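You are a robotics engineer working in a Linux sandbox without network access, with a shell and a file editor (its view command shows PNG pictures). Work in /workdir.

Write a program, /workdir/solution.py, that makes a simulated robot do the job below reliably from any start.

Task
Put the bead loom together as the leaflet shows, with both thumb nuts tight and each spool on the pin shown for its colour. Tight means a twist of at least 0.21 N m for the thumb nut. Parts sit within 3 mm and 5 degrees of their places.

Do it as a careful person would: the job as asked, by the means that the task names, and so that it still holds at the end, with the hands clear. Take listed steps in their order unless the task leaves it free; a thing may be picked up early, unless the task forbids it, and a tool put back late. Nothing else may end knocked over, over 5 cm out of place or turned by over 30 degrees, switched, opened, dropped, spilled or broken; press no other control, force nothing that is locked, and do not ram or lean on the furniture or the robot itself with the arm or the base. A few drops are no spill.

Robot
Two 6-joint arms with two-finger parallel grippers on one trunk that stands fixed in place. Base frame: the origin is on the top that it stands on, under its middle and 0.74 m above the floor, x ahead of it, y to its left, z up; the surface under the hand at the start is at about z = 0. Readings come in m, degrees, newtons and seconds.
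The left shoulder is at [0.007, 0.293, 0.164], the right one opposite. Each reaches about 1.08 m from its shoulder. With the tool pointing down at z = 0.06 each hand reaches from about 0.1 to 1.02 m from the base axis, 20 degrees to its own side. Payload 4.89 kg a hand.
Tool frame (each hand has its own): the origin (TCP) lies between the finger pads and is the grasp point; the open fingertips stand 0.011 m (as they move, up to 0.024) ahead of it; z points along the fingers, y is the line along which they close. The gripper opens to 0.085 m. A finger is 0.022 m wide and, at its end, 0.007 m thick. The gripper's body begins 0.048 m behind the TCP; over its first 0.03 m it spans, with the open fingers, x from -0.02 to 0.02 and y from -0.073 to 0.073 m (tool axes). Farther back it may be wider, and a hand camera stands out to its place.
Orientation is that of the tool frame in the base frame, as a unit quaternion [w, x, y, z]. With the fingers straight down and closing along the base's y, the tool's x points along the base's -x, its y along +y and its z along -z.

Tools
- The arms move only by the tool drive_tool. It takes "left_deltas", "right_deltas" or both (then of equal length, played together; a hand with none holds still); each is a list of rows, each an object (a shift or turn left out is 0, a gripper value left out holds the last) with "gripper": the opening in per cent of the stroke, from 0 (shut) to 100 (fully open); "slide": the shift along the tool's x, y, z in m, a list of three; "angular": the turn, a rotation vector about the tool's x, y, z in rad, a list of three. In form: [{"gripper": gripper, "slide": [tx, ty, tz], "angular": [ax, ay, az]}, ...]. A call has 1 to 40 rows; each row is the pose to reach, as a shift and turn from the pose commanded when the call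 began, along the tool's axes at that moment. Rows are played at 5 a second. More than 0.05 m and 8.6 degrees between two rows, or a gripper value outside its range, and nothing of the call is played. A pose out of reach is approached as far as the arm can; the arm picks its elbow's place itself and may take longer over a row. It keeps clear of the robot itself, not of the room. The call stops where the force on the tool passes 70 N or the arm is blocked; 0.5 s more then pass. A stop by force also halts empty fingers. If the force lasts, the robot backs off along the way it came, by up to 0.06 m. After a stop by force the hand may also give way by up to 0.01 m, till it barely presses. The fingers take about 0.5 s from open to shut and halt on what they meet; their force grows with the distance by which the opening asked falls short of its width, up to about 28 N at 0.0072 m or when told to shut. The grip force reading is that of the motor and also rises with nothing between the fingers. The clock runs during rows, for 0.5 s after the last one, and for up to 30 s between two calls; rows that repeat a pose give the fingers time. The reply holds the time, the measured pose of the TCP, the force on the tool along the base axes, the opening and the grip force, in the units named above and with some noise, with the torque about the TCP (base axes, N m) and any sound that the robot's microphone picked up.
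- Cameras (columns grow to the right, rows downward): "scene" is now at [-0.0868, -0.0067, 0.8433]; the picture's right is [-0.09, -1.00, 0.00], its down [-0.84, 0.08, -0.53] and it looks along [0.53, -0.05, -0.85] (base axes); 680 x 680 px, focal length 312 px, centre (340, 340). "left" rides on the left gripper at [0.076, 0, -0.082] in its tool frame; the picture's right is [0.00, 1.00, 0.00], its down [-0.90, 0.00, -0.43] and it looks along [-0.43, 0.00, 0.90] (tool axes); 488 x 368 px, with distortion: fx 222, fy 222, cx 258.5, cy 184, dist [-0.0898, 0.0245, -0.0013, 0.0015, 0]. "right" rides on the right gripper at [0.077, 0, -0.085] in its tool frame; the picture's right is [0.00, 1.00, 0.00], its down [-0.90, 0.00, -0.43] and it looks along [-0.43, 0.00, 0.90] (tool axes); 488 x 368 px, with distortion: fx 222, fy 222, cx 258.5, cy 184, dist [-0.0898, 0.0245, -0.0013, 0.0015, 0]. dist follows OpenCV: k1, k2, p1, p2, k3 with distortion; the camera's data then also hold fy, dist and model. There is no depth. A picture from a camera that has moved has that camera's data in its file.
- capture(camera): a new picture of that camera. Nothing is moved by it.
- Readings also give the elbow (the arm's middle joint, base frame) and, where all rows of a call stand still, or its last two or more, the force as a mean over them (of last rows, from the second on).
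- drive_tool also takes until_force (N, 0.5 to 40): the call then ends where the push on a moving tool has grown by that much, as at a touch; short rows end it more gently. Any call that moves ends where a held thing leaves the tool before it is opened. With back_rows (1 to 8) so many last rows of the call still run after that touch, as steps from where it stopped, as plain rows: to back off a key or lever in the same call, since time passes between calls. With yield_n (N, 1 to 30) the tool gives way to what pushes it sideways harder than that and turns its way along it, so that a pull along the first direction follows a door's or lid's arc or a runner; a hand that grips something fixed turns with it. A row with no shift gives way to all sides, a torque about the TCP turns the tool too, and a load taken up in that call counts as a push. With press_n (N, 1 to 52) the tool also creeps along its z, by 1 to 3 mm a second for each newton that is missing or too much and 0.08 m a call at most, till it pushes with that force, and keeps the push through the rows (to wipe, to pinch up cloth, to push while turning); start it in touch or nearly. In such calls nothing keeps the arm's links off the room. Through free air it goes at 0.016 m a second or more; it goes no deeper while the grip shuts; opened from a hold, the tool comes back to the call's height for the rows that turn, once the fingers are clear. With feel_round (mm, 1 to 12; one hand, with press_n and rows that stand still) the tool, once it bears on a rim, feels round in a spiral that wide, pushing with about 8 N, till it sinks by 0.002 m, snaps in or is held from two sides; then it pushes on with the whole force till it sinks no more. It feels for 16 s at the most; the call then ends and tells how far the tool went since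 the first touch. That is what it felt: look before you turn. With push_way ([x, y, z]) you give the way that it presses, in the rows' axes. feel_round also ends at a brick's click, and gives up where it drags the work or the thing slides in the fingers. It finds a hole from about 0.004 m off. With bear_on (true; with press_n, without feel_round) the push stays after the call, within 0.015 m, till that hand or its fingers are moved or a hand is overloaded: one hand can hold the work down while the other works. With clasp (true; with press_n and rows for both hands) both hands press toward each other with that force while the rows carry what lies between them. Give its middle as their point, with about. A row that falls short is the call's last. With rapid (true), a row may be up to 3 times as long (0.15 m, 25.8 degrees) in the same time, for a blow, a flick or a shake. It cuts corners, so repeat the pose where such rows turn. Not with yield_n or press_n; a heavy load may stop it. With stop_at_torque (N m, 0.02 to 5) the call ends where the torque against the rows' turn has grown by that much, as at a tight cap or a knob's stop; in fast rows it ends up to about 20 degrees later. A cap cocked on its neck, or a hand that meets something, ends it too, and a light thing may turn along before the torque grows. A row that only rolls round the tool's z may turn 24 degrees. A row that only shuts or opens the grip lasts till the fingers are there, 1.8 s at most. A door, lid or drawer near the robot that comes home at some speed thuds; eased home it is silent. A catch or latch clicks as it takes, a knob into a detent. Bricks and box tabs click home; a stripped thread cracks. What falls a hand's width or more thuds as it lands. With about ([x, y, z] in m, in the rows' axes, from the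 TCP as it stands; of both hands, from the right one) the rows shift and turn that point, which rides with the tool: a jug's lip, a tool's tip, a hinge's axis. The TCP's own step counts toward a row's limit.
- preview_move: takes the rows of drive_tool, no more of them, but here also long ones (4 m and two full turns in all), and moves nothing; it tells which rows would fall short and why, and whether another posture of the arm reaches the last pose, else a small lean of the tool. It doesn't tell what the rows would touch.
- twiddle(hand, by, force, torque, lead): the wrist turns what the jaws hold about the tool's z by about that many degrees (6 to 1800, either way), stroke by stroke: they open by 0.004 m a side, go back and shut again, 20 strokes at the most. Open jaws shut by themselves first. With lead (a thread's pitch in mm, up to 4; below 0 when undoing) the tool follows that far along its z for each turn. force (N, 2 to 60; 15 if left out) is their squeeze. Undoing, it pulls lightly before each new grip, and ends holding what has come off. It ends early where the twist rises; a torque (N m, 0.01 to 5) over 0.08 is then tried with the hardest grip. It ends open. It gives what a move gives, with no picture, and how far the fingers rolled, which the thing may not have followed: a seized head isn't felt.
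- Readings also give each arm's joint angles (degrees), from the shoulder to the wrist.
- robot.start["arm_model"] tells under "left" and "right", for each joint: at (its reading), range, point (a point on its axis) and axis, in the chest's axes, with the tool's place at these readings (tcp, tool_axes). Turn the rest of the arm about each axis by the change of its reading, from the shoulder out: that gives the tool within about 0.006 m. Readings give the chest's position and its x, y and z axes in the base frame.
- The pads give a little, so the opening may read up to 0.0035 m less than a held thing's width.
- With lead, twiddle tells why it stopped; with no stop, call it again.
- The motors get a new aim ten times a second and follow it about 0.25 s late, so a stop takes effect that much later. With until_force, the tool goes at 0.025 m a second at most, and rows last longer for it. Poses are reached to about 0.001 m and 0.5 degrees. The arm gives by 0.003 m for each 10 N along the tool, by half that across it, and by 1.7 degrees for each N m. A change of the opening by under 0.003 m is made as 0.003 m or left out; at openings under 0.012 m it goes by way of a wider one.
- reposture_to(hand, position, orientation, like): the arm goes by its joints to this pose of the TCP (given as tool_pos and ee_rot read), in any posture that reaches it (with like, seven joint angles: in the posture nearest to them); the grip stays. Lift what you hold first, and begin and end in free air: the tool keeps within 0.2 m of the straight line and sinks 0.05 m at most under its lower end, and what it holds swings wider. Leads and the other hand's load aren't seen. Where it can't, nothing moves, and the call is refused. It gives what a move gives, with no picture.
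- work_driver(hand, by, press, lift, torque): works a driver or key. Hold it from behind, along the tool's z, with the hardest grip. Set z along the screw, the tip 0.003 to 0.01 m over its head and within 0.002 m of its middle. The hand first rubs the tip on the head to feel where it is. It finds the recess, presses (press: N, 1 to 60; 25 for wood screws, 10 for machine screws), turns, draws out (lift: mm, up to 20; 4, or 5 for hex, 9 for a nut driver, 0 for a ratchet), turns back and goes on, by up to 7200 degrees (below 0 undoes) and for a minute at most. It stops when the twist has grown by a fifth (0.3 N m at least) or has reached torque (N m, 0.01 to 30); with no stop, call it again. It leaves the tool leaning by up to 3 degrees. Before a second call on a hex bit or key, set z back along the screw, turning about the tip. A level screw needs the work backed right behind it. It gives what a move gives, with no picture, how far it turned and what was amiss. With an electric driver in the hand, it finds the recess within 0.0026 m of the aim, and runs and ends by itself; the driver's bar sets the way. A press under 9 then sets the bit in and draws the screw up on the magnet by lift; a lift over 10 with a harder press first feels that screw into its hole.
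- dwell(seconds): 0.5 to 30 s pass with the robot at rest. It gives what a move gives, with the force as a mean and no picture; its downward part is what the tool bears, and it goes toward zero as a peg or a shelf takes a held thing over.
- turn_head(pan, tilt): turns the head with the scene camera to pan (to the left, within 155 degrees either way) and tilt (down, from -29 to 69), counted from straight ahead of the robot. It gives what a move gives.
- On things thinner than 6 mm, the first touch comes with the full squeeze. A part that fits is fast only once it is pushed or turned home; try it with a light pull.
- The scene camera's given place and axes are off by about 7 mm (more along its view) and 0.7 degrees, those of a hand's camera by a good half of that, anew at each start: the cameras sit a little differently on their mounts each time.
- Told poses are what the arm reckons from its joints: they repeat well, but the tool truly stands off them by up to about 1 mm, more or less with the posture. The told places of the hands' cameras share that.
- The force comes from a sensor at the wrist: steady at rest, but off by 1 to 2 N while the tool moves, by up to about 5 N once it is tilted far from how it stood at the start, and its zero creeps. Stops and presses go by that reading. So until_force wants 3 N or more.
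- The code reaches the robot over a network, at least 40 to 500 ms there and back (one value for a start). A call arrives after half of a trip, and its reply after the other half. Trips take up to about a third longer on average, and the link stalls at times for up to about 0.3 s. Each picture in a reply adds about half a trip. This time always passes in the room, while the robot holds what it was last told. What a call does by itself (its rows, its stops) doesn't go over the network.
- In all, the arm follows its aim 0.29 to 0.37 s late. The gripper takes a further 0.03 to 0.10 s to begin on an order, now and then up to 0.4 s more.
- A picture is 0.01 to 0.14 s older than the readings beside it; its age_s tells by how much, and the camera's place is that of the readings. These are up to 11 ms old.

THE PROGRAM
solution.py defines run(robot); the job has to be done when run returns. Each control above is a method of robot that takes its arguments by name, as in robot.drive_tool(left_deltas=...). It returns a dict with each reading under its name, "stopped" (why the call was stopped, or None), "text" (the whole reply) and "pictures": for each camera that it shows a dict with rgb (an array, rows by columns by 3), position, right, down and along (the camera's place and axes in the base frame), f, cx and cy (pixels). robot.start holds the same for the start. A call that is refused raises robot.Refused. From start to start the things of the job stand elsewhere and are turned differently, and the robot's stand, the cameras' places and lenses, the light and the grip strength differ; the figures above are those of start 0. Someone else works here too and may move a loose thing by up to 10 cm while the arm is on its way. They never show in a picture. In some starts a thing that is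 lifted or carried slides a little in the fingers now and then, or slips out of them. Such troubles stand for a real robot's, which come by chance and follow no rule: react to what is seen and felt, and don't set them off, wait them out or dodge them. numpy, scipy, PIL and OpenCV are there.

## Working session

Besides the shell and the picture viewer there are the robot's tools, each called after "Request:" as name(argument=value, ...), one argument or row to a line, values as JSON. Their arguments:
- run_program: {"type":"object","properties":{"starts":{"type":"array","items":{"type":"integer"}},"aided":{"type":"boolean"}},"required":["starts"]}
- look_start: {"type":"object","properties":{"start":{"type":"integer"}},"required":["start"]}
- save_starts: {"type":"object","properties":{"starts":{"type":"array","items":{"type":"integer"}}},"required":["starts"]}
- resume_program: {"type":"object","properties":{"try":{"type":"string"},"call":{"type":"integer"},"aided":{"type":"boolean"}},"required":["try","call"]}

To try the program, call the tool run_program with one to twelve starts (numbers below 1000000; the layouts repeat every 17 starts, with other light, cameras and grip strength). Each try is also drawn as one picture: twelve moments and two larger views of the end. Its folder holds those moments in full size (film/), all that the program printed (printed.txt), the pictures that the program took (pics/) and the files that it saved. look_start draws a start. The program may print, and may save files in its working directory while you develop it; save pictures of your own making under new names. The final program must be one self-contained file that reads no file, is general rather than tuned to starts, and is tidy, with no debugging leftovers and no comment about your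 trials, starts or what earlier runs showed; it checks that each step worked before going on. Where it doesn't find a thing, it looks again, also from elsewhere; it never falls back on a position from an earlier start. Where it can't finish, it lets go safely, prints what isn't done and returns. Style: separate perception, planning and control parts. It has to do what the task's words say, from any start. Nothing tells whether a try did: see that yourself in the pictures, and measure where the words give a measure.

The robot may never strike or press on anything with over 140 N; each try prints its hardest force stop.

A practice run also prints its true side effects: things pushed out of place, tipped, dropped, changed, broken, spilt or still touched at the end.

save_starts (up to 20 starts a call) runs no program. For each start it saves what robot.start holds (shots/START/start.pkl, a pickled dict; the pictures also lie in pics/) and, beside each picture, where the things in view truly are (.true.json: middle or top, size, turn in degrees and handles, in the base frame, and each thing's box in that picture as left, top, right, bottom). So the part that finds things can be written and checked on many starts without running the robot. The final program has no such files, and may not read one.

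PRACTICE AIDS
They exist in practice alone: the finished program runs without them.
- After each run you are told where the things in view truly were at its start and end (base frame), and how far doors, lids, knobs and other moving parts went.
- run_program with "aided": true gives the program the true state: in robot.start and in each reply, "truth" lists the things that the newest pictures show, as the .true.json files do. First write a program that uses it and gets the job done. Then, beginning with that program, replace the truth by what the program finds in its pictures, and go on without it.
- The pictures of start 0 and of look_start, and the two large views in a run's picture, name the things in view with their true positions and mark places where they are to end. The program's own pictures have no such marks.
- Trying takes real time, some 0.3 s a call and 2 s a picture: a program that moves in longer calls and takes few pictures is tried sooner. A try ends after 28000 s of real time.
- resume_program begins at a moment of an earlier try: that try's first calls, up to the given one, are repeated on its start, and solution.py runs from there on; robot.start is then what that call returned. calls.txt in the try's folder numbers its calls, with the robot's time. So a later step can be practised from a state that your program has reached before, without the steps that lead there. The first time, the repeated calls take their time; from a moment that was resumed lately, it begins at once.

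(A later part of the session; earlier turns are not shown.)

```bash
cd /workdir; cat src/d_search.py
```

```text
# ======================================================================================================
# Perception: searching the pictures for things
# ======================================================================================================

CELL = 4 * MM
CHART = np.stack(np.meshgrid(np.arange(0.0, 0.68, CELL), np.arange(-0.64, 0.64, CELL), indexing="ij"), -1)
KIT = ("frame", "frame", "red", "blue", "dish", "roller", "roller", "comb", "comb", "nut", "nut")
# The telltale material of each kind of part, the size of its patch, and how many such patches are worth a closer look.
MARKS = {"frame": ("walnut", 0.085, 3), "nut": ("black", 0.028, 4), "roller": ("black", 0.022, 8), "comb": ("brass", 0.05, 4),
         "red": ("red", 0.03, 3), "blue": ("blue", 0.03, 4), "dish": ("china", 0.045, 4)}
SPOOL_DRAWINGS = ((-0.05, 0.134), (-0.095, 0.052))
LYING = spread((8, 8, 0.1), (0.05, 0.05, 4))
SETTLING = spread((5, 5, 3), (12, 12, 10))
NUDGED = spread((2, 2, 0.2), (0.05, 0.05, 1))
PLAY = spread((0.7, 0.7, 0.3), (0.2, 0.2, 1))
GRIPPED = spread((1, 0.4, 1.2), (0.4, 1.5, 0.4))


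def in_work_area(points):
    x, y = points[..., 0], np.abs(points[..., 1])
    return (x > 0.05) & (x < 0.6) & (y < 0.58) & (np.hypot(x - 0.06, y - 0.42) > 0.09) & (np.hypot(x, y) > 0.11)


def relief(bodies):
    """The height of what lies uppermost in each cell of the chart, with rims and thin things left out."""
    sky = np.array([0.3, 0.0, 30.0])
    rays = unit(np.dstack([CHART, np.zeros(CHART.shape[:2])]).reshape(-1, 3) - sky)
    heights = sky[2] + cast(sky, rays, [body for body in bodies if body.kind != "leaflet"])[0] * rays[:, 2]
    return cv2.erode(np.maximum(heights, 0).reshape(CHART.shape[:2]), np.ones((3, 3)))


def cell_of(points):
    index = np.clip(np.round((points[..., :2] - CHART[0, 0]) / CELL), 0, np.subtract(CHART.shape[:2], 1)).astype(int)
    return index[..., 0], index[..., 1]


class Survey:
    """A view at half size, beside what it should show if only the known bodies were there."""

    def __init__(self, view, known):
        height, width = view.image.shape[:2]
        self.view, self.size = view, (height // 2, width // 2)
        self.rays = view.rays(np.stack(np.meshgrid(np.arange(0.5, width, 2), np.arange(0.5, height, 2)), -1))
        self.tints = tint(cv2.resize(view.image, self.size[::-1], interpolation=cv2.INTER_AREA))
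        self.range, self.material = np.full(self.size, 99.0, np.float32), np.zeros(self.size, np.uint8)
        self.add(list(known) + view.blockers)
        self.inside = in_work_area(view.pose[:3, 3] + self.range[..., None] * self.rays.reshape(*self.size, 3))

    def add(self, bodies):
        reach, material, _ = (a.reshape(self.size) for a in cast(self.view.pose[:3, 3], self.rays, bodies))
        self.material, self.range = np.where(reach < self.range, material, self.material), np.minimum(reach, self.range)

    def shows(self, *names):
        """Where one of these materials is expected, give or take a pixel."""
        return cv2.dilate(np.isin(self.material, [MATERIALS.index(n) for n in names]).astype(np.uint8), np.ones((3, 3))) > 0

    def likelihoods(self):
        """The log-likelihood of each material, with the colour cast and the shadows taken out."""
        off = self.tints - TINTS[self.material]
        ground = self.inside & (self.material <= MATERIALS.index("pine"))
        colour_cast = np.median(off[ground], 0) if ground.any() else np.zeros(3, np.float32)
        off -= colour_cast
        plain = (ground & (np.linalg.norm(off[..., 1:], axis=2) < 0.25)).astype(np.float32)
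        around = cv2.GaussianBlur(off[..., 0] * plain, (0, 0), 12) / (cv2.GaussianBlur(plain, (0, 0), 12) + 1e-4)
        light = np.clip(128 + 100 * np.where(plain > 0, off[..., 0], around), 0, 255).astype(np.uint8)
        even = self.tints - colour_cast
        even[..., 0] -= (cv2.medianBlur(light, 35) - 128.0) / 100

        def likelihood(mean, scatter):
            return -5.5 * np.log1p(np.sum(((even - np.float32(mean)) / np.float32(scatter)) ** 2, -1) / 8) - np.log(np.prod(scatter))

        return np.stack([np.max([likelihood(*look) for look in {LOOKS[name], GLOSSY_LOOKS[name]}], 0) for name in MATERIALS], -1)

    def evidence(self):
        """For each pixel and material, from -1 to 1, whether that material explains it better than the known bodies do."""
        expected = np.stack([self.shows(name) for name in MATERIALS], -1)
        gain = np.tanh((self.likelihoods - np.where(expected, self.likelihoods, -99).max(-1, keepdims=True)) / 4)
        return gain * ~self.shows("robot", "paper")[..., None]

    def cells(self, points):
        """The pixels that show the points, as an index, and whether each point is in plain sight."""
        pixels = self.view.project(points)
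        column, row = np.moveaxis(np.clip((pixels + 0.5) / 2, 0, np.array(self.size[::-1]) - 1).astype(int), -1, 0)
        unhidden = np.linalg.norm(points - self.view.pose[:3, 3], axis=-1) < self.range[row, column] + 8 * MM
        return (row, column), self.view.contains(pixels, 1) & unhidden


def chart(surveys, images, height):
    """The mean of the images as seen from above, on a level at that height; not-a-number pixels are left out."""
    total, count = np.zeros(CHART.shape[:2], np.float32), np.full(CHART.shape[:2], 0.5, np.float32)
    for survey, image in zip(surveys, images):
        index, seen = survey.cells(np.dstack([CHART, np.full(CHART.shape[:2], height)]))
        seen &= np.isfinite(image[index])
        total, count = total + np.where(seen, image[index], 0), count + seen
    return (total / count).astype(np.float32)


def best_rectangle(values, size, yaws, allowed):
    """The flat pose at which a rectangle's rim best parts high values inside it from low ones outside."""
    half = int(np.hypot(*size) / 2 / CELL) + 6
    offsets = np.stack(np.meshgrid(*[np.arange(-half, half + 1) * CELL] * 2, indexing="ij"), -1)
    best = -np.inf, None
    for yaw in yaws:
        beyond = np.max(np.abs(offsets @ turn(Z, yaw)[:2, :2]) - np.divide(size, 2), -1)
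        inner, outer = (beyond < 0) & (beyond > -0.02), (beyond > 0) & (beyond < 0.012)
        scores = cv2.filter2D(values, -1, inner / inner.sum() - outer / outer.sum(), borderType=cv2.BORDER_CONSTANT)
        index = np.unravel_index(np.argmax(np.where(allowed, scores, -np.inf)), scores.shape)
        best = max(best, (scores[index], flat_pose(*CHART[index], 0, yaw)), key=lambda entry: entry[0])
    return best[1]


def colourfulness(survey):
    """From -1 for the grey table to 1 for wood."""
    warmth = survey.tints[..., 1] + survey.tints[..., 2]
    grey = np.percentile(warmth[survey.inside & (survey.material == 0)], 20)
    return np.clip((warmth - grey - 0.2) / 0.12, -1, 1)


def find_boards(surveys):
    wood = chart(surveys, map(colourfulness, surveys), BOARD_TOP * MM)
    return [Body("board", best_rectangle(wood, (0.24, 0.22), range(45, 135, 3), side * CHART[..., 1] > 0.15))
            for side in (1, -1)]


def find_bed(surveys, boards):
    """The bed's outline; which way round it lies is still open."""
    wood = chart(surveys, map(colourfulness, surveys), BED_TOP * MM)
    wood[relief(boards) > MM] = -0.5
    return Body("bed", best_rectangle(wood, (0.344, 0.12), range(0, 180, 3), in_work_area(CHART)))


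def on_leaflet(across, up):
    """Points of the leaflet's printed face: across from its middle towards the viewer's right, and up from its foot."""
    across, up = np.broadcast_arrays(across, up)
    return np.stack([0.5 * up, -across, 6.5 * MM + 0.865 * up], -1)


def find_leaflet(surveys):
    """The leaflet, by its white margin along the foot and up both sides."""
    along, up = np.linspace(-0.2, 0.2, 16), np.linspace(0.01, 0.12, 16)
    inside = np.array([on_leaflet(along, 0.004), on_leaflet(-0.205, up), on_leaflet(0.205, up)])
    outside = np.array([on_leaflet(along, -0.007), on_leaflet(-0.217, up), on_leaflet(0.217, up)])
    shifts = np.stack(np.meshgrid(np.arange(0.3, 0.62, CELL), np.arange(-0.2, 0.2, 1.5 * CELL), [0.0]), -1).reshape(-1, 1, 1, 3)
    best = -np.inf, None
    for yaw in range(-6, 7, 2):
        total, count = 0.0, 4.0
        for survey in surveys:
            if survey.view.contains(survey.view.project(np.array([0.45, 0.0, 0.0]))):
                (inner, inner_seen), (outer, outer_seen) = (survey.cells(carry(turn(Z, yaw), p) + shifts) for p in (inside, outside))
                step = np.tanh((survey.tints[..., 0][inner] - survey.tints[..., 0][outer]) / 0.06)
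                step = np.where(colourfulness(survey)[inner] < 0.9, step, np.minimum(step, 0))
                total, count = total + np.sum(step * inner_seen * outer_seen, 2), count + np.sum(inner_seen & outer_seen, 2)
        scores = (total / count) @ (2, 1, 1)
        best = max(best, (scores.max(), flat_pose(*shifts[scores.argmax(), 0, 0], yaw)), key=lambda entry: entry[0])
    return Body("leaflet", best[1])


def read_spool_order(views, leaflet):
    """The spools' colours from left to right, with the dish in front, as the leaflet draws them; None if unclear."""
    vote = 0.0
    for view, (across, up) in itertools.product(views, SPOOL_DRAWINGS):
        grid = np.meshgrid(across + np.arange(-0.03, 0.03, MM), up + np.arange(-0.012, 0.012, MM))
        points = carry(leaflet.pose, on_leaflet(*grid))
        eye, pixels = view.pose[:3, 3], view.project(points)
        if view.contains(pixels).all() and np.all(cast(eye, unit(points[::4, ::4].reshape(-1, 3) - eye), view.blockers)[2] < 0):
            redness = cv2.blur(tint(sample(view.image, pixels))[..., 2], (5, 5))
            if np.ptp(redness) > 0.6:
                vote += np.sign(grid[0].flat[redness.argmin()] - grid[0].flat[redness.argmax()])
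    return None if abs(vote) < 2 else ("red", "blue") if vote > 0 else ("blue", "red")


def turn_bed_right(views, bed, others):
    """Of the two ways round, keeps the one whose ring the pictures show."""
    def shown(pose):
        outlines = [Outline(view, Body("ring", pose), [bed.moved(pose), *others]) for view in views]
        for outline in outlines:
            outline.search(2.5)
        return support(outlines)[0]
    bed.pose = max((bed.pose, bed.pose @ turn(Z, 180)), key=shown)


def facing_points(body, eye):
    """Points spread evenly over the side of a body that faces the eye, their materials, and the area each stands for."""
    size = body.shape.bounds[1] - body.shape.bounds[0]
    spacing = np.sqrt(size @ np.roll(size, 1) / 200)
    ahead = unit(body.middle - eye)
    across = unit(np.cross(ahead, (0.6, 0.8, 0.0)))
    steps = np.arange(-body.radius, body.radius, spacing)
    targets = body.middle + steps[:, None, None] * across + steps[:, None] * np.cross(ahead, across)
    rays = unit(targets.reshape(-1, 3) - eye)
    reach, material, owner = cast(eye, rays, [body])
    return (eye + reach[:, None] * rays)[owner == 0], material[owner == 0], spacing ** 2


def weigh(body, shifts, surveys, evidence):
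    """For each shift of a body, the evidence summed over its visible area in all views; and the sum of its magnitude."""
    total, area = np.zeros(len(shifts)), np.zeros(len(shifts))
    for survey, gains in zip(surveys, evidence):
        if survey.view.contains(survey.view.project(body.middle), -25):
            points, material, share = facing_points(body, survey.view.pose[:3, 3])
            index, seen = survey.cells(points + shifts[:, None])
            votes = share * gains[(*index, material)] * seen
            total, area = total + votes.sum(1), area + np.abs(votes).sum(1)
    return total, area


def likely_places(kind, surveys, evidence, ground):
    """Places at which a blob of the kind's telltale material stands out, the clearest first."""
    name, size, count = MARKS[kind]
    material = MATERIALS.index(name)
    marks = [np.maximum(gains[..., material], 0) * np.exp((survey.likelihoods[..., material] - survey.likelihoods.max(-1)) / 3)
             for survey, gains in zip(surveys, evidence)]
    values = np.maximum(*(chart(surveys, marks, ground + height) for height in (0.006, 0.022)))
    values = cv2.GaussianBlur(values, (0, 0), size / 4 / CELL) - cv2.GaussianBlur(values, (0, 0), size / 1.5 / CELL)
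    values *= in_work_area(CHART)
    places, least = [], max(0.01, 0.2 * values.max())
    while len(places) < count and values.max() > least:
        places.append(CHART[np.unravel_index(np.argmax(values), values.shape)])
        values[np.linalg.norm(CHART - places[-1], axis=2) < size] = 0
    return places


def resting(kind, orientation, place, ground):
    """A body that lies turned like this on a level, with its middle over the place."""
    body = Body(kind, orientation)
    return body.moved(shift(*(place[:2] - body.middle[:2]), ground - body.bottom) @ orientation)


def guess_near(kind, place, way, surveys, evidence, ground):
    """The body near the place that lies this way and best explains the evidence, with its score."""
    steps = np.arange(-6, 7) * (Body(kind, np.eye(4)).radius / 9 if kind != "roller" else 2 * MM)
    grid = np.stack(np.meshgrid(steps, steps), -1).reshape(-1, 2)
    options = []
    for yaw in np.arange(0, way.yaw_span or 1, 8 if kind in ("roller", "comb") else 20):
        orientation = turn(Z, yaw) @ way.turn
        centre = place + (0.052 * orientation[:2, 1] if kind == "roller" else 0)
        body = resting(kind, orientation, centre, 0.0)
        skin = carry(body.pose, body.shape.skin[::5])
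        shifts = np.c_[grid, np.max(ground[cell_of(skin[:, :2] + grid[:, None])] - skin[:, 2], 1).clip(0)]
        totals, _ = weigh(body, shifts, surveys, evidence)
        options.append((totals.max() * (1 - way.doubt), body.moved(shift(*shifts[totals.argmax()]) @ body.pose), way))
    return max(options, key=lambda option: option[0])


def settle(body, views, known, reaches=(6, 4, 2.5, 1.5)):
    """Fits a loose body as lying level, or freely if that is clearly better. Returns the support."""
    fit(views, [loosened(body, LYING)], known, reaches=reaches)
    level = support(fit(views, [loosened(body, LYING)], known, reaches=reaches[-3:]))
    tilted = body.moved(body.pose)
    free = support(fit(views, [loosened(tilted, SETTLING)], [b for b in known if b is not body], reaches=reaches))
    if free[0] > level[0] + 0.08 and tilted.bottom > -3 * MM:
        body.pose = tilted.pose
        return free
    return level


def find_part(kind, surveys, known):
    """The part of that kind which best explains what the known bodies leave unexplained; None if there is none."""
    evidence, views = [survey.evidence() for survey in surveys], [survey.view for survey in surveys]
    ground = relief(known)
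    places = likely_places(kind, surveys, evidence, ground)
    best_merit, best = 0.0, None
    for ways in (RESTS[kind][:1], RESTS[kind][1:]):
        guesses = [guess_near(kind, place, way, surveys, evidence, ground) for place in places for way in ways]
        tried = []
        for score, body, way in sorted(guesses, key=lambda guess: -guess[0]):
            if score <= 0 or len(tried) == 5 or any(way is w and np.linalg.norm(body.middle - m) < 0.01 for m, w in tried):
                continue
            tried.append((body.middle, way))
            share, count = settle(body, views, known)
            (total,), (weight,) = weigh(body, np.zeros((1, 3)), surveys, evidence)
            merit = (share - way.doubt) * count / (count + 20)
            if total > 0.2 * weight and merit > max(best_merit, 0.42):
                best_merit, best = merit, body
            if best_merit > 0.78:
                break
        if best_merit > 0.66:
            break
    return best


def locate_held(body, view, tool, known):
    """Fits a part that the pads hold flat: it may have slid down them or turned between them. Returns whether it fits."""
    pads, downward = tool @ shift(0, 0, 0.012), unit(tool[2, 1] * tool[:3, 1] - Z)

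    def refined(trial, doubt):
        share, count = support(fit([view], [loosened(trial, GRIPPED, pads)], known, reaches=(4, 2.5, 1.5, 1.5)))
        return share - doubt, count, trial.pose

    options = [refined(body.moved(shift(*(slip * downward)) @ body.pose), 0.07 * (slip > 0)) for slip in (0, 0.003, 0.006, 0.009)]
    turned = body.moved(body.pose)
    fit([view], [loosened(turned, spread((6, 0.4, 6), (0.4, 12, 0.4)), pads)], known, reaches=(20, 14, 9, 6, 4))
    options += [option for option in [refined(turned, 0.15)] if option[0] > 0.55]
    share, count, body.pose = max(options, key=lambda option: option[0])
    return share > 0.3 or count < 30


def glance(body, views, known, reach=3):
    """The support for a body where it is believed to be, give or take a little."""
    trial = body.moved(body.pose)
    others = [b for b in known if b is not body]
    return support(fit(views, [loosened(trial, spread((2, 2, 1), 1))], others, reaches=(2 * reach, reach, 1.5)))


class Scene:
    """What is known to be where."""

    def __init__(self, views, mounts):
        surveys = [Survey(view, []) for view in views]
        self.boards, self.leaflet, self.parts, self.rails = find_boards(surveys), find_leaflet(surveys), [], []
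        self.bed = find_bed(surveys, self.boards)
        fit(views, [loosened(b, LYING) for b in (*self.boards, self.bed)], self.visible, mounts, reaches=(12, 10, 6, 4))
        turn_bed_right(views, self.bed, self.boards)
        fit(views, [loosened(self.leaflet, spread((10, 20, 0.1), (0.05, 0.05, 3)))], self.visible, reaches=(10, 6, 4))
        outlines = fit(views, [loosened(b, LYING) for b in self.visible], (), mounts, reaches=(4, 2.5, 1.5, 1.5))
        spool_order = read_spool_order(views, self.leaflet)
        self.sure = spool_order is not None and support([o for o in outlines if o.body is self.bed])[0] > 0.45
        self.steps = leaflet_steps(self.bed, spool_order or ())
        self.seats = [seat for step in self.steps for seat in step]

    @property
    def visible(self):
        return [self.bed, *self.boards, self.leaflet, *self.parts]

    @property
    def missing(self):
        kinds = list(KIT)
        for part in self.parts:
            kinds.remove(part.kind)
        return kinds

    def loose(self, kind):
        return [part for part in self.parts if part.kind == kind and all(seat.part is not part for seat in self.seats)]

    def search(self, views):
        """Looks for all parts whose place is unknown."""
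        surveys = [Survey(view, self.visible) for view in views] if self.missing else []
        for kind in self.missing:
            part = find_part(kind, surveys, self.visible)
            if part:
                self.parts.append(part)
                for survey in surveys:
                    survey.add([part])

    def note_rails(self):
        """A comb that stands on a board stands between two low rails, which stay when it is gone."""
        self.rails = [Body("rails", part.pose) for part in self.parts
                      if part.kind == "comb" and part.pose[2, 2] > 0.95 and part.bottom > 5 * MM]

    def reseat(self):
        """Lets the seated parts go along with the bed."""
        for seat in self.seats:
            if seat.part:
                seat.part.pose = seat.pose

    def track(self, views, seat, others=()):
        """Refits the bed with its frames as one, and then the frame that bears the seat. Returns whether they are there."""
        self.reseat()
        members = [self.bed] + [frame.part for frame in self.steps[0] if frame.part]
        loom, known = joined(members), [*self.visible, *others]
        share, count = support(fit(views, [loosened(loom, NUDGED)], [b for b in known if b not in members]))
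        if share < 0.4 and count > 30:
            return False
        self.bed.pose = loom.pose
        self.reseat()
        if seat.host.kind == "frame":
            fit(views, [loosened(seat.host.part, PLAY)], known, reaches=(2.5, 1.5, 1.5))
        return True

    def confirm(self, part, views):
        """Refits a loose part, and lets the last view have the last word. Returns whether the part is there."""
        trial, others = part.moved(part.pose), [body for body in self.visible if body is not part]
        share, count = settle(trial, views, others, reaches=(10, 6, 3, 1.5))
        last, _ = support(fit(views[-1:], [loosened(trial, PLAY)], others, reaches=(2, 1.5)))
        there = share > 0.45 and count > 30 and last > 0.28
        if there:
            part.pose = trial.pose
        return there

    def sits(self, part, seat, views, least=0.45):
        """Whether the views show the part in the seat, with at least that support; None if they hardly show the place."""
        trial = part.moved(seat.pose)
        share, count = settle(trial, views, [body for body in self.visible if body is not part], reaches=(5, 3, 2, 1.5))
        return bool(share > least and seat.holds(trial)) if count > 40 else None

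    def refind_bed(self, views):
        share, count = glance(self.bed, views, self.visible)
        if count > 100 and share < 0.45:
            self.bed.pose = find_bed([Survey(view, [self.leaflet]) for view in views], self.boards).pose
            fit(views, [loosened(self.bed, LYING)], self.boards, reaches=(12, 10, 6, 4))
            turn_bed_right(views, self.bed, self.boards)
        fit(views, [loosened(self.bed, LYING)], self.visible)
        self.reseat()

    def fill_seats(self, views):
        """Finds out which of the parts that count as loose are in fact seated."""
        for seat in self.seats:
            if seat.part is None and seat.host.part:
                near = [part for part in self.loose(seat.kind) if np.linalg.norm(seat.offset(part)) < 0.02]
                seat.part = next((part for part in near if self.sits(part, seat, views)), None)
        self.reseat()

    def revise(self, views):
        """Checks the seats, forgets the loose parts that the views show to be gone, refits the others and searches anew."""
        self.refind_bed(views)
        for seat in self.seats:
            fastened = seat.tight or any(other.part for other in self.seats if other.host is seat)
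            if seat.part and not fastened and self.sits(seat.part, seat, views, 0.3) is False:
                seat.part = None
        self.fill_seats(views)
        for part in [part for kind in RESTS for part in self.loose(kind)]:
            share, count = glance(part, views, self.visible)
            if count > 60 and share < 0.42:
                self.parts.remove(part)
            elif count > 60:
                settle(part, views, self.visible, reaches=(5, 3, 2, 1.5))
        self.search(views)
        self.fill_seats(views)
```

```bash
cd /workdir; cat src/e_plan.py src/f_control.py
```

```text
# ======================================================================================================
# Planning: kinematics, clearance, routes and grasps
# ======================================================================================================

UPPER_ARM, FOREARM, WRIST_OFFSET, WRIST_BACK = 0.425, 0.392, 0.134, 0.242
ELBOW_LIMIT, SPIN_LIMIT = 159.0, 170.0
STROKE = 0.085
CAMERA_IN_TOOL = shift(0.0766, 0, -0.085) @ turn(Y, -25.5) @ turn(Z, 90)
STANDOFF, LIFT, HOVER, CRUISING = 0.045, 0.025, 0.016, 0.1
TIGHT, AMPLE, SELF_GAP = 0.0012, 0.005, 0.018

Grasp = namedtuple("Grasp", "tool width cost")
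Hold = namedtuple("Hold", "cost body tool opening")
Transfer = namedtuple("Transfer", "cost grasp take put")


def balls(start, end, radius):
    """A link as a row of balls (x, y, z, radius)."""
    count = 2 + int(np.linalg.norm(np.subtract(end, start)) / 0.025)
    return np.linspace([*start, radius], [*end, radius], count)


def ball_gap(first, second):
    return float(np.min(np.linalg.norm(first[:, None, :3] - second[:, :3], axis=2) - first[:, 3:] - second[:, 3]))


MAST = np.r_[balls((0, 0, 0), (0, 0, 0.12), 0.05), balls((-0.04, 0, 0.15), (-0.07, 0, 0.7), 0.03)]


class Chain:
    """The kinematics of one arm. A posture is the swing, reach and height of the wrist, and its three bends."""

    def __init__(self, shoulder):
        self.shoulder, self.inward = shoulder, -np.sign(shoulder[1])

    def posture(self, pose):
        wrist = carry(pose, (0, 0, -WRIST_BACK)) - self.shoulder
        reach = np.sqrt(max(wrist[0] ** 2 + wrist[1] ** 2 - WRIST_OFFSET ** 2, 0))
        swing = heading(wrist) - heading((reach, self.inward * WRIST_OFFSET))
        bends = Rotation.from_matrix((turn(Z, -swing) @ pose @ turn(Y, 180))[:3, :3]).as_euler("YXZ", degrees=True)
        return np.r_[swing, reach, wrist[2], bends]

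    def pose(self, posture):
        swing, reach, height, pitch, roll, spin = posture
        wrist = shift(*self.shoulder) @ turn(Z, swing) @ shift(reach, self.inward * WRIST_OFFSET, height)
        return wrist @ turn(Y, pitch) @ turn(X, roll) @ turn(Z, spin) @ turn(Y, 180) @ shift(0, 0, WRIST_BACK)

    def links(self, pose):
        """The balls of the base with the upper arm, and of the forearm with the wrist; None if out of reach."""
        swing, reach, height, pitch, _, spin = self.posture(pose)
        across = self.inward * Y
        wrist = np.array([reach, self.inward * WRIST_OFFSET, height])
        corner = wrist - 0.1 * turn(Y, pitch)[:3, 0]
        span = np.hypot(corner[0], corner[2])
        cosine = (span ** 2 - UPPER_ARM ** 2 - FOREARM ** 2) / (2 * UPPER_ARM * FOREARM)
        if not np.cos(np.radians(ELBOW_LIMIT)) < cosine < 0.95 or abs(spin) > SPIN_LIMIT or reach < 0.06:
            return None
        lean = np.arctan2(corner[0], corner[2]) - np.arctan2(FOREARM * np.sqrt(1 - cosine ** 2), UPPER_ARM + FOREARM * cosine)
        elbow = UPPER_ARM * np.array([np.sin(lean), 0, np.cos(lean)])
        plane = shift(*self.shoulder) @ turn(Z, swing)
        flange = carry(inverse(plane) @ pose, (0, 0, -0.16))
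        inner = np.r_[balls(-0.16 * Z, 0.02 * Z, 0.062), balls(0.04 * across, 0.158 * across, 0.06),
                      balls(0.138 * across, elbow + 0.138 * across, 0.052)]
        outer = np.r_[balls((elbow + corner - 0.12 * across) / 2, corner - 0.127 * across, 0.04),
                      balls(corner - 0.14 * across, corner, 0.04), balls(corner, wrist, 0.04), balls(wrist, flange, 0.04)]
        return [np.c_[carry(plane, part[:, :3]), part[:, 3]] for part in (inner, outer)]


def line_of_poses(start, end, step=0.035, swing=7.5):
    """Evenly spaced poses on the straight way from start (left out) to end."""
    change = difference(start, end)
    count = int(np.ceil(max(np.linalg.norm(change[:3]) / step, np.degrees(np.linalg.norm(change[3:])) / swing, 1e-6)))
    return [nudged(start, change * k / count) for k in range(1, count + 1)]


class Space:
    """What one arm has to keep clear of: things, the robot itself, and the limits of the work area."""

    def __init__(self, chain, things, other_arm, limits):
        self.chain, self.things, self.limits = chain, things, limits
        self.fixed = np.concatenate([MAST, *other_arm])

    def without(self, *bodies):
        return Space(self.chain, [t for t in self.things if t not in bodies], [self.fixed[len(MAST):]], self.limits)

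    def room(self, body, limit):
        """The gap between a body and the things or the table."""
        limit = min(limit, body.bottom)
        for thing in self.things:
            limit = body.gap(thing, limit)
        return limit

    def elbow_room(self, pose, carried, limit=0.05):
        """The least gap round the arm's links, and between the robot and the bodies that the arm carries."""
        links = self.chain.links(pose)
        if links is None:
            return -1.0
        inner, outer = links
        robot = np.r_[inner, self.fixed]
        ends = np.r_[outer, np.c_[carry(pose, [(0, 0, 0), (0.09, 0, -0.11)]), (0.03, 0.02)]]
        limit = min(limit, ball_gap(outer, robot), ball_gap(inner, self.fixed),
                    np.min(self.limits[1] - ends[:, :3] - ends[:, 3:]), np.min(ends[:, :3] - ends[:, 3:] - self.limits[0]))
        for body in carried:
            limit = body.shape.gap(carry(inverse(body.pose), robot[:, :3]), limit, robot[:, 3])
        for thing in self.things:
            limit = thing.shape.gap(carry(inverse(thing.pose), outer[:, :3]), limit, outer[:, 3])
        return limit

    def route(self, start, goal, openings, load=None):
        """Three legs of poses, up, across and down, that lead from start to goal; None if there are none.

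        The opening changes on the way across. The load is a held body, with its pose in the tool frame.
        Longer ways stay above any loose part, wherever it may be.
        """
        headroom, widest = 0.014 if load else 0.028, max(openings)

        def carried(pose, opening):
            return [hand_at(pose, opening)] + ([load.moved(pose @ load.pose)] if load else [])

        def gaps(pose, opening):
            bodies = carried(pose, opening)
            return np.array([min(self.room(body, headroom) for body in bodies), self.elbow_room(pose, bodies, 0.03)])

        def clear(poses, opening, needed):
            return all(np.all(gaps(pose, opening) >= needed - MM) for pose in poses[1::3] + poses[::3] + poses[2::3])

        at_start, at_goal = gaps(start, openings[0]), gaps(goal, openings[1])
        bend_room = np.clip(min(at_start[1], at_goal[1]), 0.008, SELF_GAP + 0.003)
        first, last = self.chain.posture(start), self.chain.posture(goal)
        shares = np.linspace(0, 1, int(max(np.abs(last - first)[[0, 3, 4, 5]].max() / 10, distance(start, goal) / 0.02)) + 2)
        cramped = [np.linalg.norm((pose[:3, 3] - self.chain.shoulder)[:2]) < 0.25 for pose in (start, goal)]
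        choices = itertools.product(np.arange(0, 0.25, 0.015), (0, -0.04, 0.04, -0.08, 0.08, 0.14), (0, 0.03, 0.06)[:1 + 2 * any(cramped)])
        lowest = min(start[2, 3], goal[2, 3])
        if np.linalg.norm((goal - start)[:2, 3]) > 0.03:
            lowest = max(lowest, *(CRUISING + pose[2, 3] - body.bottom for pose in (start, goal) for body in carried(pose, widest)))
        for lift, bend, outward in sorted(choices, key=lambda choice: np.abs(choice) @ (1, 1.5, 0.5)):
            floor = lowest + lift
            if floor > 0.31:
                continue
            postures = first + shares[:, None] * (last - first)
            postures[:, 1] += bend * np.sin(np.pi * shares) + outward * np.interp(shares, (0, 1), cramped)
            across = [self.chain.pose(posture) for posture in postures]
            for pose, share in zip(across, shares):
                pose[2, 3] = max(floor, start[2, 3] + share * (goal[2, 3] - start[2, 3]))
            up, down = line_of_poses(start, across[0], 0.015), line_of_poses(across[-1], goal, 0.015)
            if (clear(across, widest, np.array([headroom, bend_room])) and clear(up, openings[0], np.minimum(at_start, (1, bend_room)))
                    and clear(down, openings[1], np.minimum(at_goal, (1, bend_room)))):
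                return up, across, down
        return None

    def viewpoint(self, target, span, yaw, pitches=(-8, 8)):
        """A free pose from which the camera looks at the target, from about that side; None if there is none."""
        for change, pitch in itertools.product((0, 25, -25, 50, -50), pitches):
            pose = looking_at(target, span, yaw + change, pitch)
            hand = hand_at(pose, STROKE)
            if self.room(hand, 0.03) >= 0.03 and self.elbow_room(pose, [hand], 0.03) >= 0.03:
                return pose
        return None

    def hold(self, body, grasp, rise):
        """The hand at a grasp of the body, with room to come, to go, and to rise with it; None if it has no such room."""
        tool = body.pose @ grasp.tool
        stops = tool, withdrawn(tool, STANDOFF), raised(tool, rise)
        if any(self.chain.links(pose) is None for pose in stops):
            return None
        shut = min(self.room(hand_at(pose, grasp.width), AMPLE) for pose in (tool, raised(tool, rise / 2)))
        if shut < TIGHT:
            return None
        options = []
        for margin in (0.008, 0.005, 0.003):
            opening = min(grasp.width + 2 * margin, STROKE)
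            gap = min(self.room(hand_at(withdrawn(tool, back), opening), shut) for back in (0, 0.02, STANDOFF))
            options.append((min(gap, 0.7 * margin), gap, opening))
            if gap >= shut:
                break
        _, gap, opening = max(options)
        if gap < TIGHT:
            return None
        bend_room = min(self.elbow_room(pose, [hand_at(pose, opening)], 0.034) for pose in stops)
        if bend_room < SELF_GAP:
            return None
        cost = 5 * (1 - gap / AMPLE) ** 2 + 12 * (1 - bend_room / 0.034) ** 2 + 0.4 * (self.chain.posture(tool)[5] / SPIN_LIMIT) ** 2
        return Hold(cost + lean_cost(tool), body, tool, opening)

    def best_hold(self, body, grasp, rise, budget, shunned=()):
        """The cheapest hold, if one is within the budget, among the turns under which the body looks the same."""
        poses = body.pose @ np.array(SYMMETRIES[body.kind])
        costs, best = lean_cost(poses @ grasp.tool), None
        for index in np.argsort(costs):
            if costs[index] + 0.3 > budget:
                break
            hold = self.hold(body.moved(poses[index]), grasp, rise)
            if hold:
                cost = hold.cost + 3 * sum(np.linalg.norm(difference(pose, hold.tool) / spread(12, 25)) < 1 for pose in shunned)
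                if cost < budget:
                    budget, best = cost, hold._replace(cost=cost)
        return best


def looking_at(target, span, yaw, pitch):
    pose = hand_pose((0, 0, 0), yaw, pitch)
    return shift(*(target - carry(pose @ CAMERA_IN_TOOL, span * Z))) @ pose


def lean_cost(tools):
    lean = np.degrees(np.arccos(np.clip(-tools[..., 2, 2], -1, 1)))
    return np.where(lean < 62, (lean / 25) ** 2, np.inf)


def pinches(centre, axis, width, bites, cost=0.0):
    """The grasps that close along an axis of a part, from all round; a bite is how far the tips pass the centre."""
    across = shift(*np.multiply(centre, MM)) @ inverse(rest(axis, 0, 0).turn) @ turn(X, 90)
    return [Grasp(across @ spin @ flip @ shift(0, 0, bite * MM - tip_reach(width * MM)), width * MM, cost + 0.35 * rank)
            for spin in spins(Y, 15) for flip in spins(Z, 180) for rank, bite in enumerate(bites)]


SPOOL_GRASPS = pinches((0, 0, 0), Y, 27, (12, 5, -2))
GRASPS = {
    "frame": [grasp for side in (-1, 1) for grasp in (pinches((7, 38 * side, 54), Y, 12, (11, 4))
                                                      + pinches((30, 37 * side, 50), Y, 10, (9,), 0.9)
                                                      + pinches((24, 37 * side, 35), X, 52, (10,), 5))],
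    "nut": pinches((0, 0, 11), Y, 27.6, (5, 2, -1)),
    "roller": pinches((0, 0, 0), X, 22, (6, 3)) + [grasp for end in (-1, 1) for grasp in (
        pinches((0, 14 * end, 0), X, 22, (6, 3), 0.6) + pinches((0, 57 * end, 0), X, 23, (6, 3), 3))],
    "comb": (pinches((0, 0, 18), X, 5.6, (5, 1)) + pinches((0, -12, 18), X, 5.6, (5,), 0.6)
             + pinches((0, 12, 18), X, 5.6, (5,), 0.6) + pinches((0, 0, 15), Y, 83, (4, 0.5, -3, -6), 4)),
    "red": SPOOL_GRASPS, "blue": SPOOL_GRASPS, "dish": pinches((0, 0, 10), Y, 47.7, (0, -3, -6))}


@functools.lru_cache(maxsize=None)
def fits_hand(kind, number):
    """Whether nothing but the pads meets the part in one of its grasps."""
    grasp = GRASPS[kind][number]
    return hand_at(grasp.tool, min(grasp.width + 0.008, STROKE)).gap(Body(kind, np.eye(4)), 0.002) > 0.0008


def plan_transfer(space, part, pose, rise, shunned):
    """The best way to take the part and to set it down at the pose from that far above; None if there is none."""
    space, goal, symmetries = space.without(part), part.moved(pose), np.array(SYMMETRIES[part.kind])
    least = [[lean_cost(body.pose @ symmetries @ grasp.tool).min() for body in (part, goal)] for grasp in GRASPS[part.kind]]
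    bounds = np.sum(least, 1) + [grasp.cost for grasp in GRASPS[part.kind]]
    budget, best = 25.0, None
    for number in np.argsort(bounds):
        grasp = GRASPS[part.kind][number]
        if bounds[number] + 0.3 > budget:
            break
        if fits_hand(part.kind, number):
            take = space.best_hold(part, grasp, LIFT, budget - grasp.cost - least[number][1], shunned)
            put = take and space.best_hold(goal, grasp, rise, budget - grasp.cost - take.cost)
            if put:
                budget = grasp.cost + take.cost + put.cost
                best = Transfer(budget, grasp, take, put)
    return best


def free_spots(things, near):
    """Roomy places on the bare table, the best first."""
    taken = (relief(things) > MM) | ~in_work_area(CHART) | (np.abs(CHART[..., 1]) > 0.3)
    taken |= CHART[..., 0] > min(thing.pose[0, 3] for thing in things if thing.kind == "leaflet")
    merit = np.minimum(CELL * cv2.distanceTransform((~taken).astype(np.uint8), cv2.DIST_L2, 5), 0.065)
    merit = np.where(merit > 0.03, merit - 0.08 * np.linalg.norm(CHART - near[:2], axis=2), -np.inf)
    spots = []
    while len(spots) < 4 and np.isfinite(merit.max()):
        spots.append(CHART[np.unravel_index(np.argmax(merit), merit.shape)])
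        merit[np.linalg.norm(CHART - spots[-1], axis=2) < 0.08] = -np.inf
    return spots


def stopovers(body, things):
    """Seats on the table in which to lay a part so as to take it afresh: upright if may be, else on its side."""
    ways = RESTS[body.kind][:1] + ([rest(X, 360, 0)] if body.pose[2, 2] < -0.3 else [])
    return [Seat(body.kind, body.kind, None, resting(body.kind, turn(Z, yaw) @ way.turn, spot, 0.0).pose)
            for way in ways for spot in free_spots(things, body.middle) for yaw in range(0, way.yaw_span or 1, 90)]


# ======================================================================================================
# Control: the robot and its arms
# ======================================================================================================

class Mishap(Exception):
    """Something did not go as planned; the step can be tried afresh after a look at the given place."""

    def __init__(self, what, place=None):
        super().__init__(what)
        self.place = place


class Link:
    """The robot and its latest readings."""

    def __init__(self, robot):
        self.robot, self.readings = robot, dict(robot.start)

    def call(self, name, **arguments):
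        try:
            reply = getattr(self.robot, name)(**arguments)
        except self.robot.Refused as refusal:
            raise Mishap(f"the robot refused a call: {refusal}") from refusal
        if name not in ("capture", "preview_move"):
            self.readings.update(reply)
        return reply


def thinned(start, poses, step, swing):
    """As few of the poses as keep the steps between them within a length and an angle."""
    kept, last = [], start
    for pose, following in zip(poses, poses[1:] + [None]):
        if following is None or len(line_of_poses(last, following, step, swing)) > 1:
            kept, last = kept + line_of_poses(last, pose, step, swing), pose
    return kept


def mismatch(a, b):
    """The distance between two poses, with a radian counted as 0.1 m."""
    return float(np.linalg.norm(difference(a, b) * (1, 1, 1, 0.1, 0.1, 0.1)))


class Arm:
    """One arm with its gripper and camera. Its load is the part that it holds, with its pose in the tool frame."""

    def __init__(self, link, side):
        self.link, self.side, self.mount = link, side, Mount()
        shoulder = np.add(link.readings["chest position"], link.readings["arm_model"][side]["point"][0])
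        self.chain, self.aim, self.load, self.grip_width = Chain(shoulder), self.pose, None, 0.0
        self.outward = -self.chain.inward
        self.park = hand_pose((0.36, 0.38 * self.outward, 0.28))

    def reading(self, name):
        return self.link.readings[f"{self.side}_{name}"]

    @property
    def pose(self):
        pose = shift(*self.reading("tool_pos"))
        pose[:3, :3] = Rotation.from_quat(np.roll(self.reading("ee_rot"), -1)).as_matrix()
        return pose

    @property
    def opening(self):
        return self.reading("opening")

    @property
    def hand(self):
        return hand_at(self.pose, self.opening)

    @property
    def shoulder(self):
        swing = self.chain.posture(self.pose)[0]
        return Body("shoulder", flat_pose(*self.chain.shoulder[:2], 0, swing + 90 + 90 * self.outward))

    @property
    def held(self):
        return self.load.moved(self.pose @ self.load.pose)

    @property
    def holding(self):
        return self.load is not None and abs(self.opening - self.grip_width) < min(0.005, 0.7 * self.grip_width)

    def rows(self, poses, opening=None):
        gripper = {} if opening is None else {"gripper": float(np.clip(100 * opening / STROKE, 0, 100))}
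        steps = [np.zeros(6)]
        for pose in poses:
            step = difference(self.aim, pose)
            if np.linalg.norm(step[3:] - steps[-1][3:]) > np.pi:
                step[3:] -= 2 * np.pi * unit(step[3:])
            steps.append(step)
        return {f"{self.side}_deltas": [{"slide": step[:3].tolist(), "angular": step[3:].tolist(), **gripper} for step in steps[1:]]}

    def play(self, poses, opening=None, **options):
        """Drives through the poses and keeps track of the commanded one. Returns why it was stopped, if it was."""
        for first in range(0, len(poses), 40):
            way = poses[first:first + 40]
            stopped = self.link.call("drive_tool", **self.rows(way, opening), **options)["stopped"]
            aim, reached = way[-1], self.pose
            if stopped:
                fine = [p for a, b in zip([self.aim] + way, way) for p in [a] + line_of_poses(a, b, 0.2 * MM, 0.2)]
                aim = min(fine, key=lambda pose: mismatch(pose, reached))
            if "press_n" in options:
                aim = aim @ shift(0, 0, difference(aim, reached)[2])
            astray = mismatch(aim, reached) > 12 * MM
            self.aim = reached if astray else nudged(aim, 0.5 * difference(aim, reached))
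            if stopped or astray:
                return stopped or "fell short"
        return None

    def move(self, poses, opening=None, **options):
        """Drives through poses in free air."""
        stopped = self.play(poses, opening, **options)
        if stopped:
            raise Mishap(f"the {self.side} arm was stopped: {stopped}", self.pose[:3, 3])

    def slide(self, pose, opening=None, step=0.03):
        self.move(line_of_poses(self.aim, pose, step) + [pose], opening)

    def follow(self, legs, opening=None):
        """Drives along a route, halting at its corners; briskly where the hand is empty. The fingers open only once it is up."""
        if opening and opening > self.opening + 0.003 and distance(self.aim, legs[0][-1]) > 0.005:
            self.follow(legs[:1])
            legs = legs[1:]
        pace = (0.035, 7.5) if self.load else (0.06, 18)
        poses = [self.aim]
        for leg in legs:
            if mismatch(poses[-1], leg[-1]) > 0.1 * MM:
                poses += thinned(poses[-1], leg, *pace) + [leg[-1]]
        self.move(poses[1:] + [poses[-1]], opening, rapid=not self.load)

    def allowing_for_sag(self, pose):
        """What to command so as to reach the pose, if the arm goes on missing its aim as it does now."""
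        return pose @ inverse(self.pose) @ self.aim

    def feel_to(self, pose, force, step):
        """Goes straight to a pose, unless it meets that force on the way. Returns by how much it fell short."""
        self.play(line_of_poses(self.aim, self.allowing_for_sag(pose), step), until_force=force)
        return distance(self.pose, pose)

    def feel_round(self):
        """Presses straight down and feels round in a spiral till the load sinks in."""
        self.link.call("drive_tool", **self.rows([self.aim] * 2), press_n=5, feel_round=4, push_way=(-self.aim[2, :3]).tolist())
        self.aim = self.pose

    def grip(self, opening):
        self.link.call("drive_tool", **{f"{self.side}_deltas": [{"gripper": float(np.clip(100 * opening / STROKE, 0, 100))}]})

    def reaches(self, poses):
        """Whether the robot itself finds the way through the poses open."""
        reply = self.link.call("preview_move", **self.rows(thinned(self.aim, poses, 0.08, 30)[:40]))
        return not any("fall short" in key for key in reply)

    def look(self, blockers):
        picture = self.link.call("capture", camera=self.side)["pictures"][self.side]
        return View(picture, self.mount, [self.hand, *blockers])
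```

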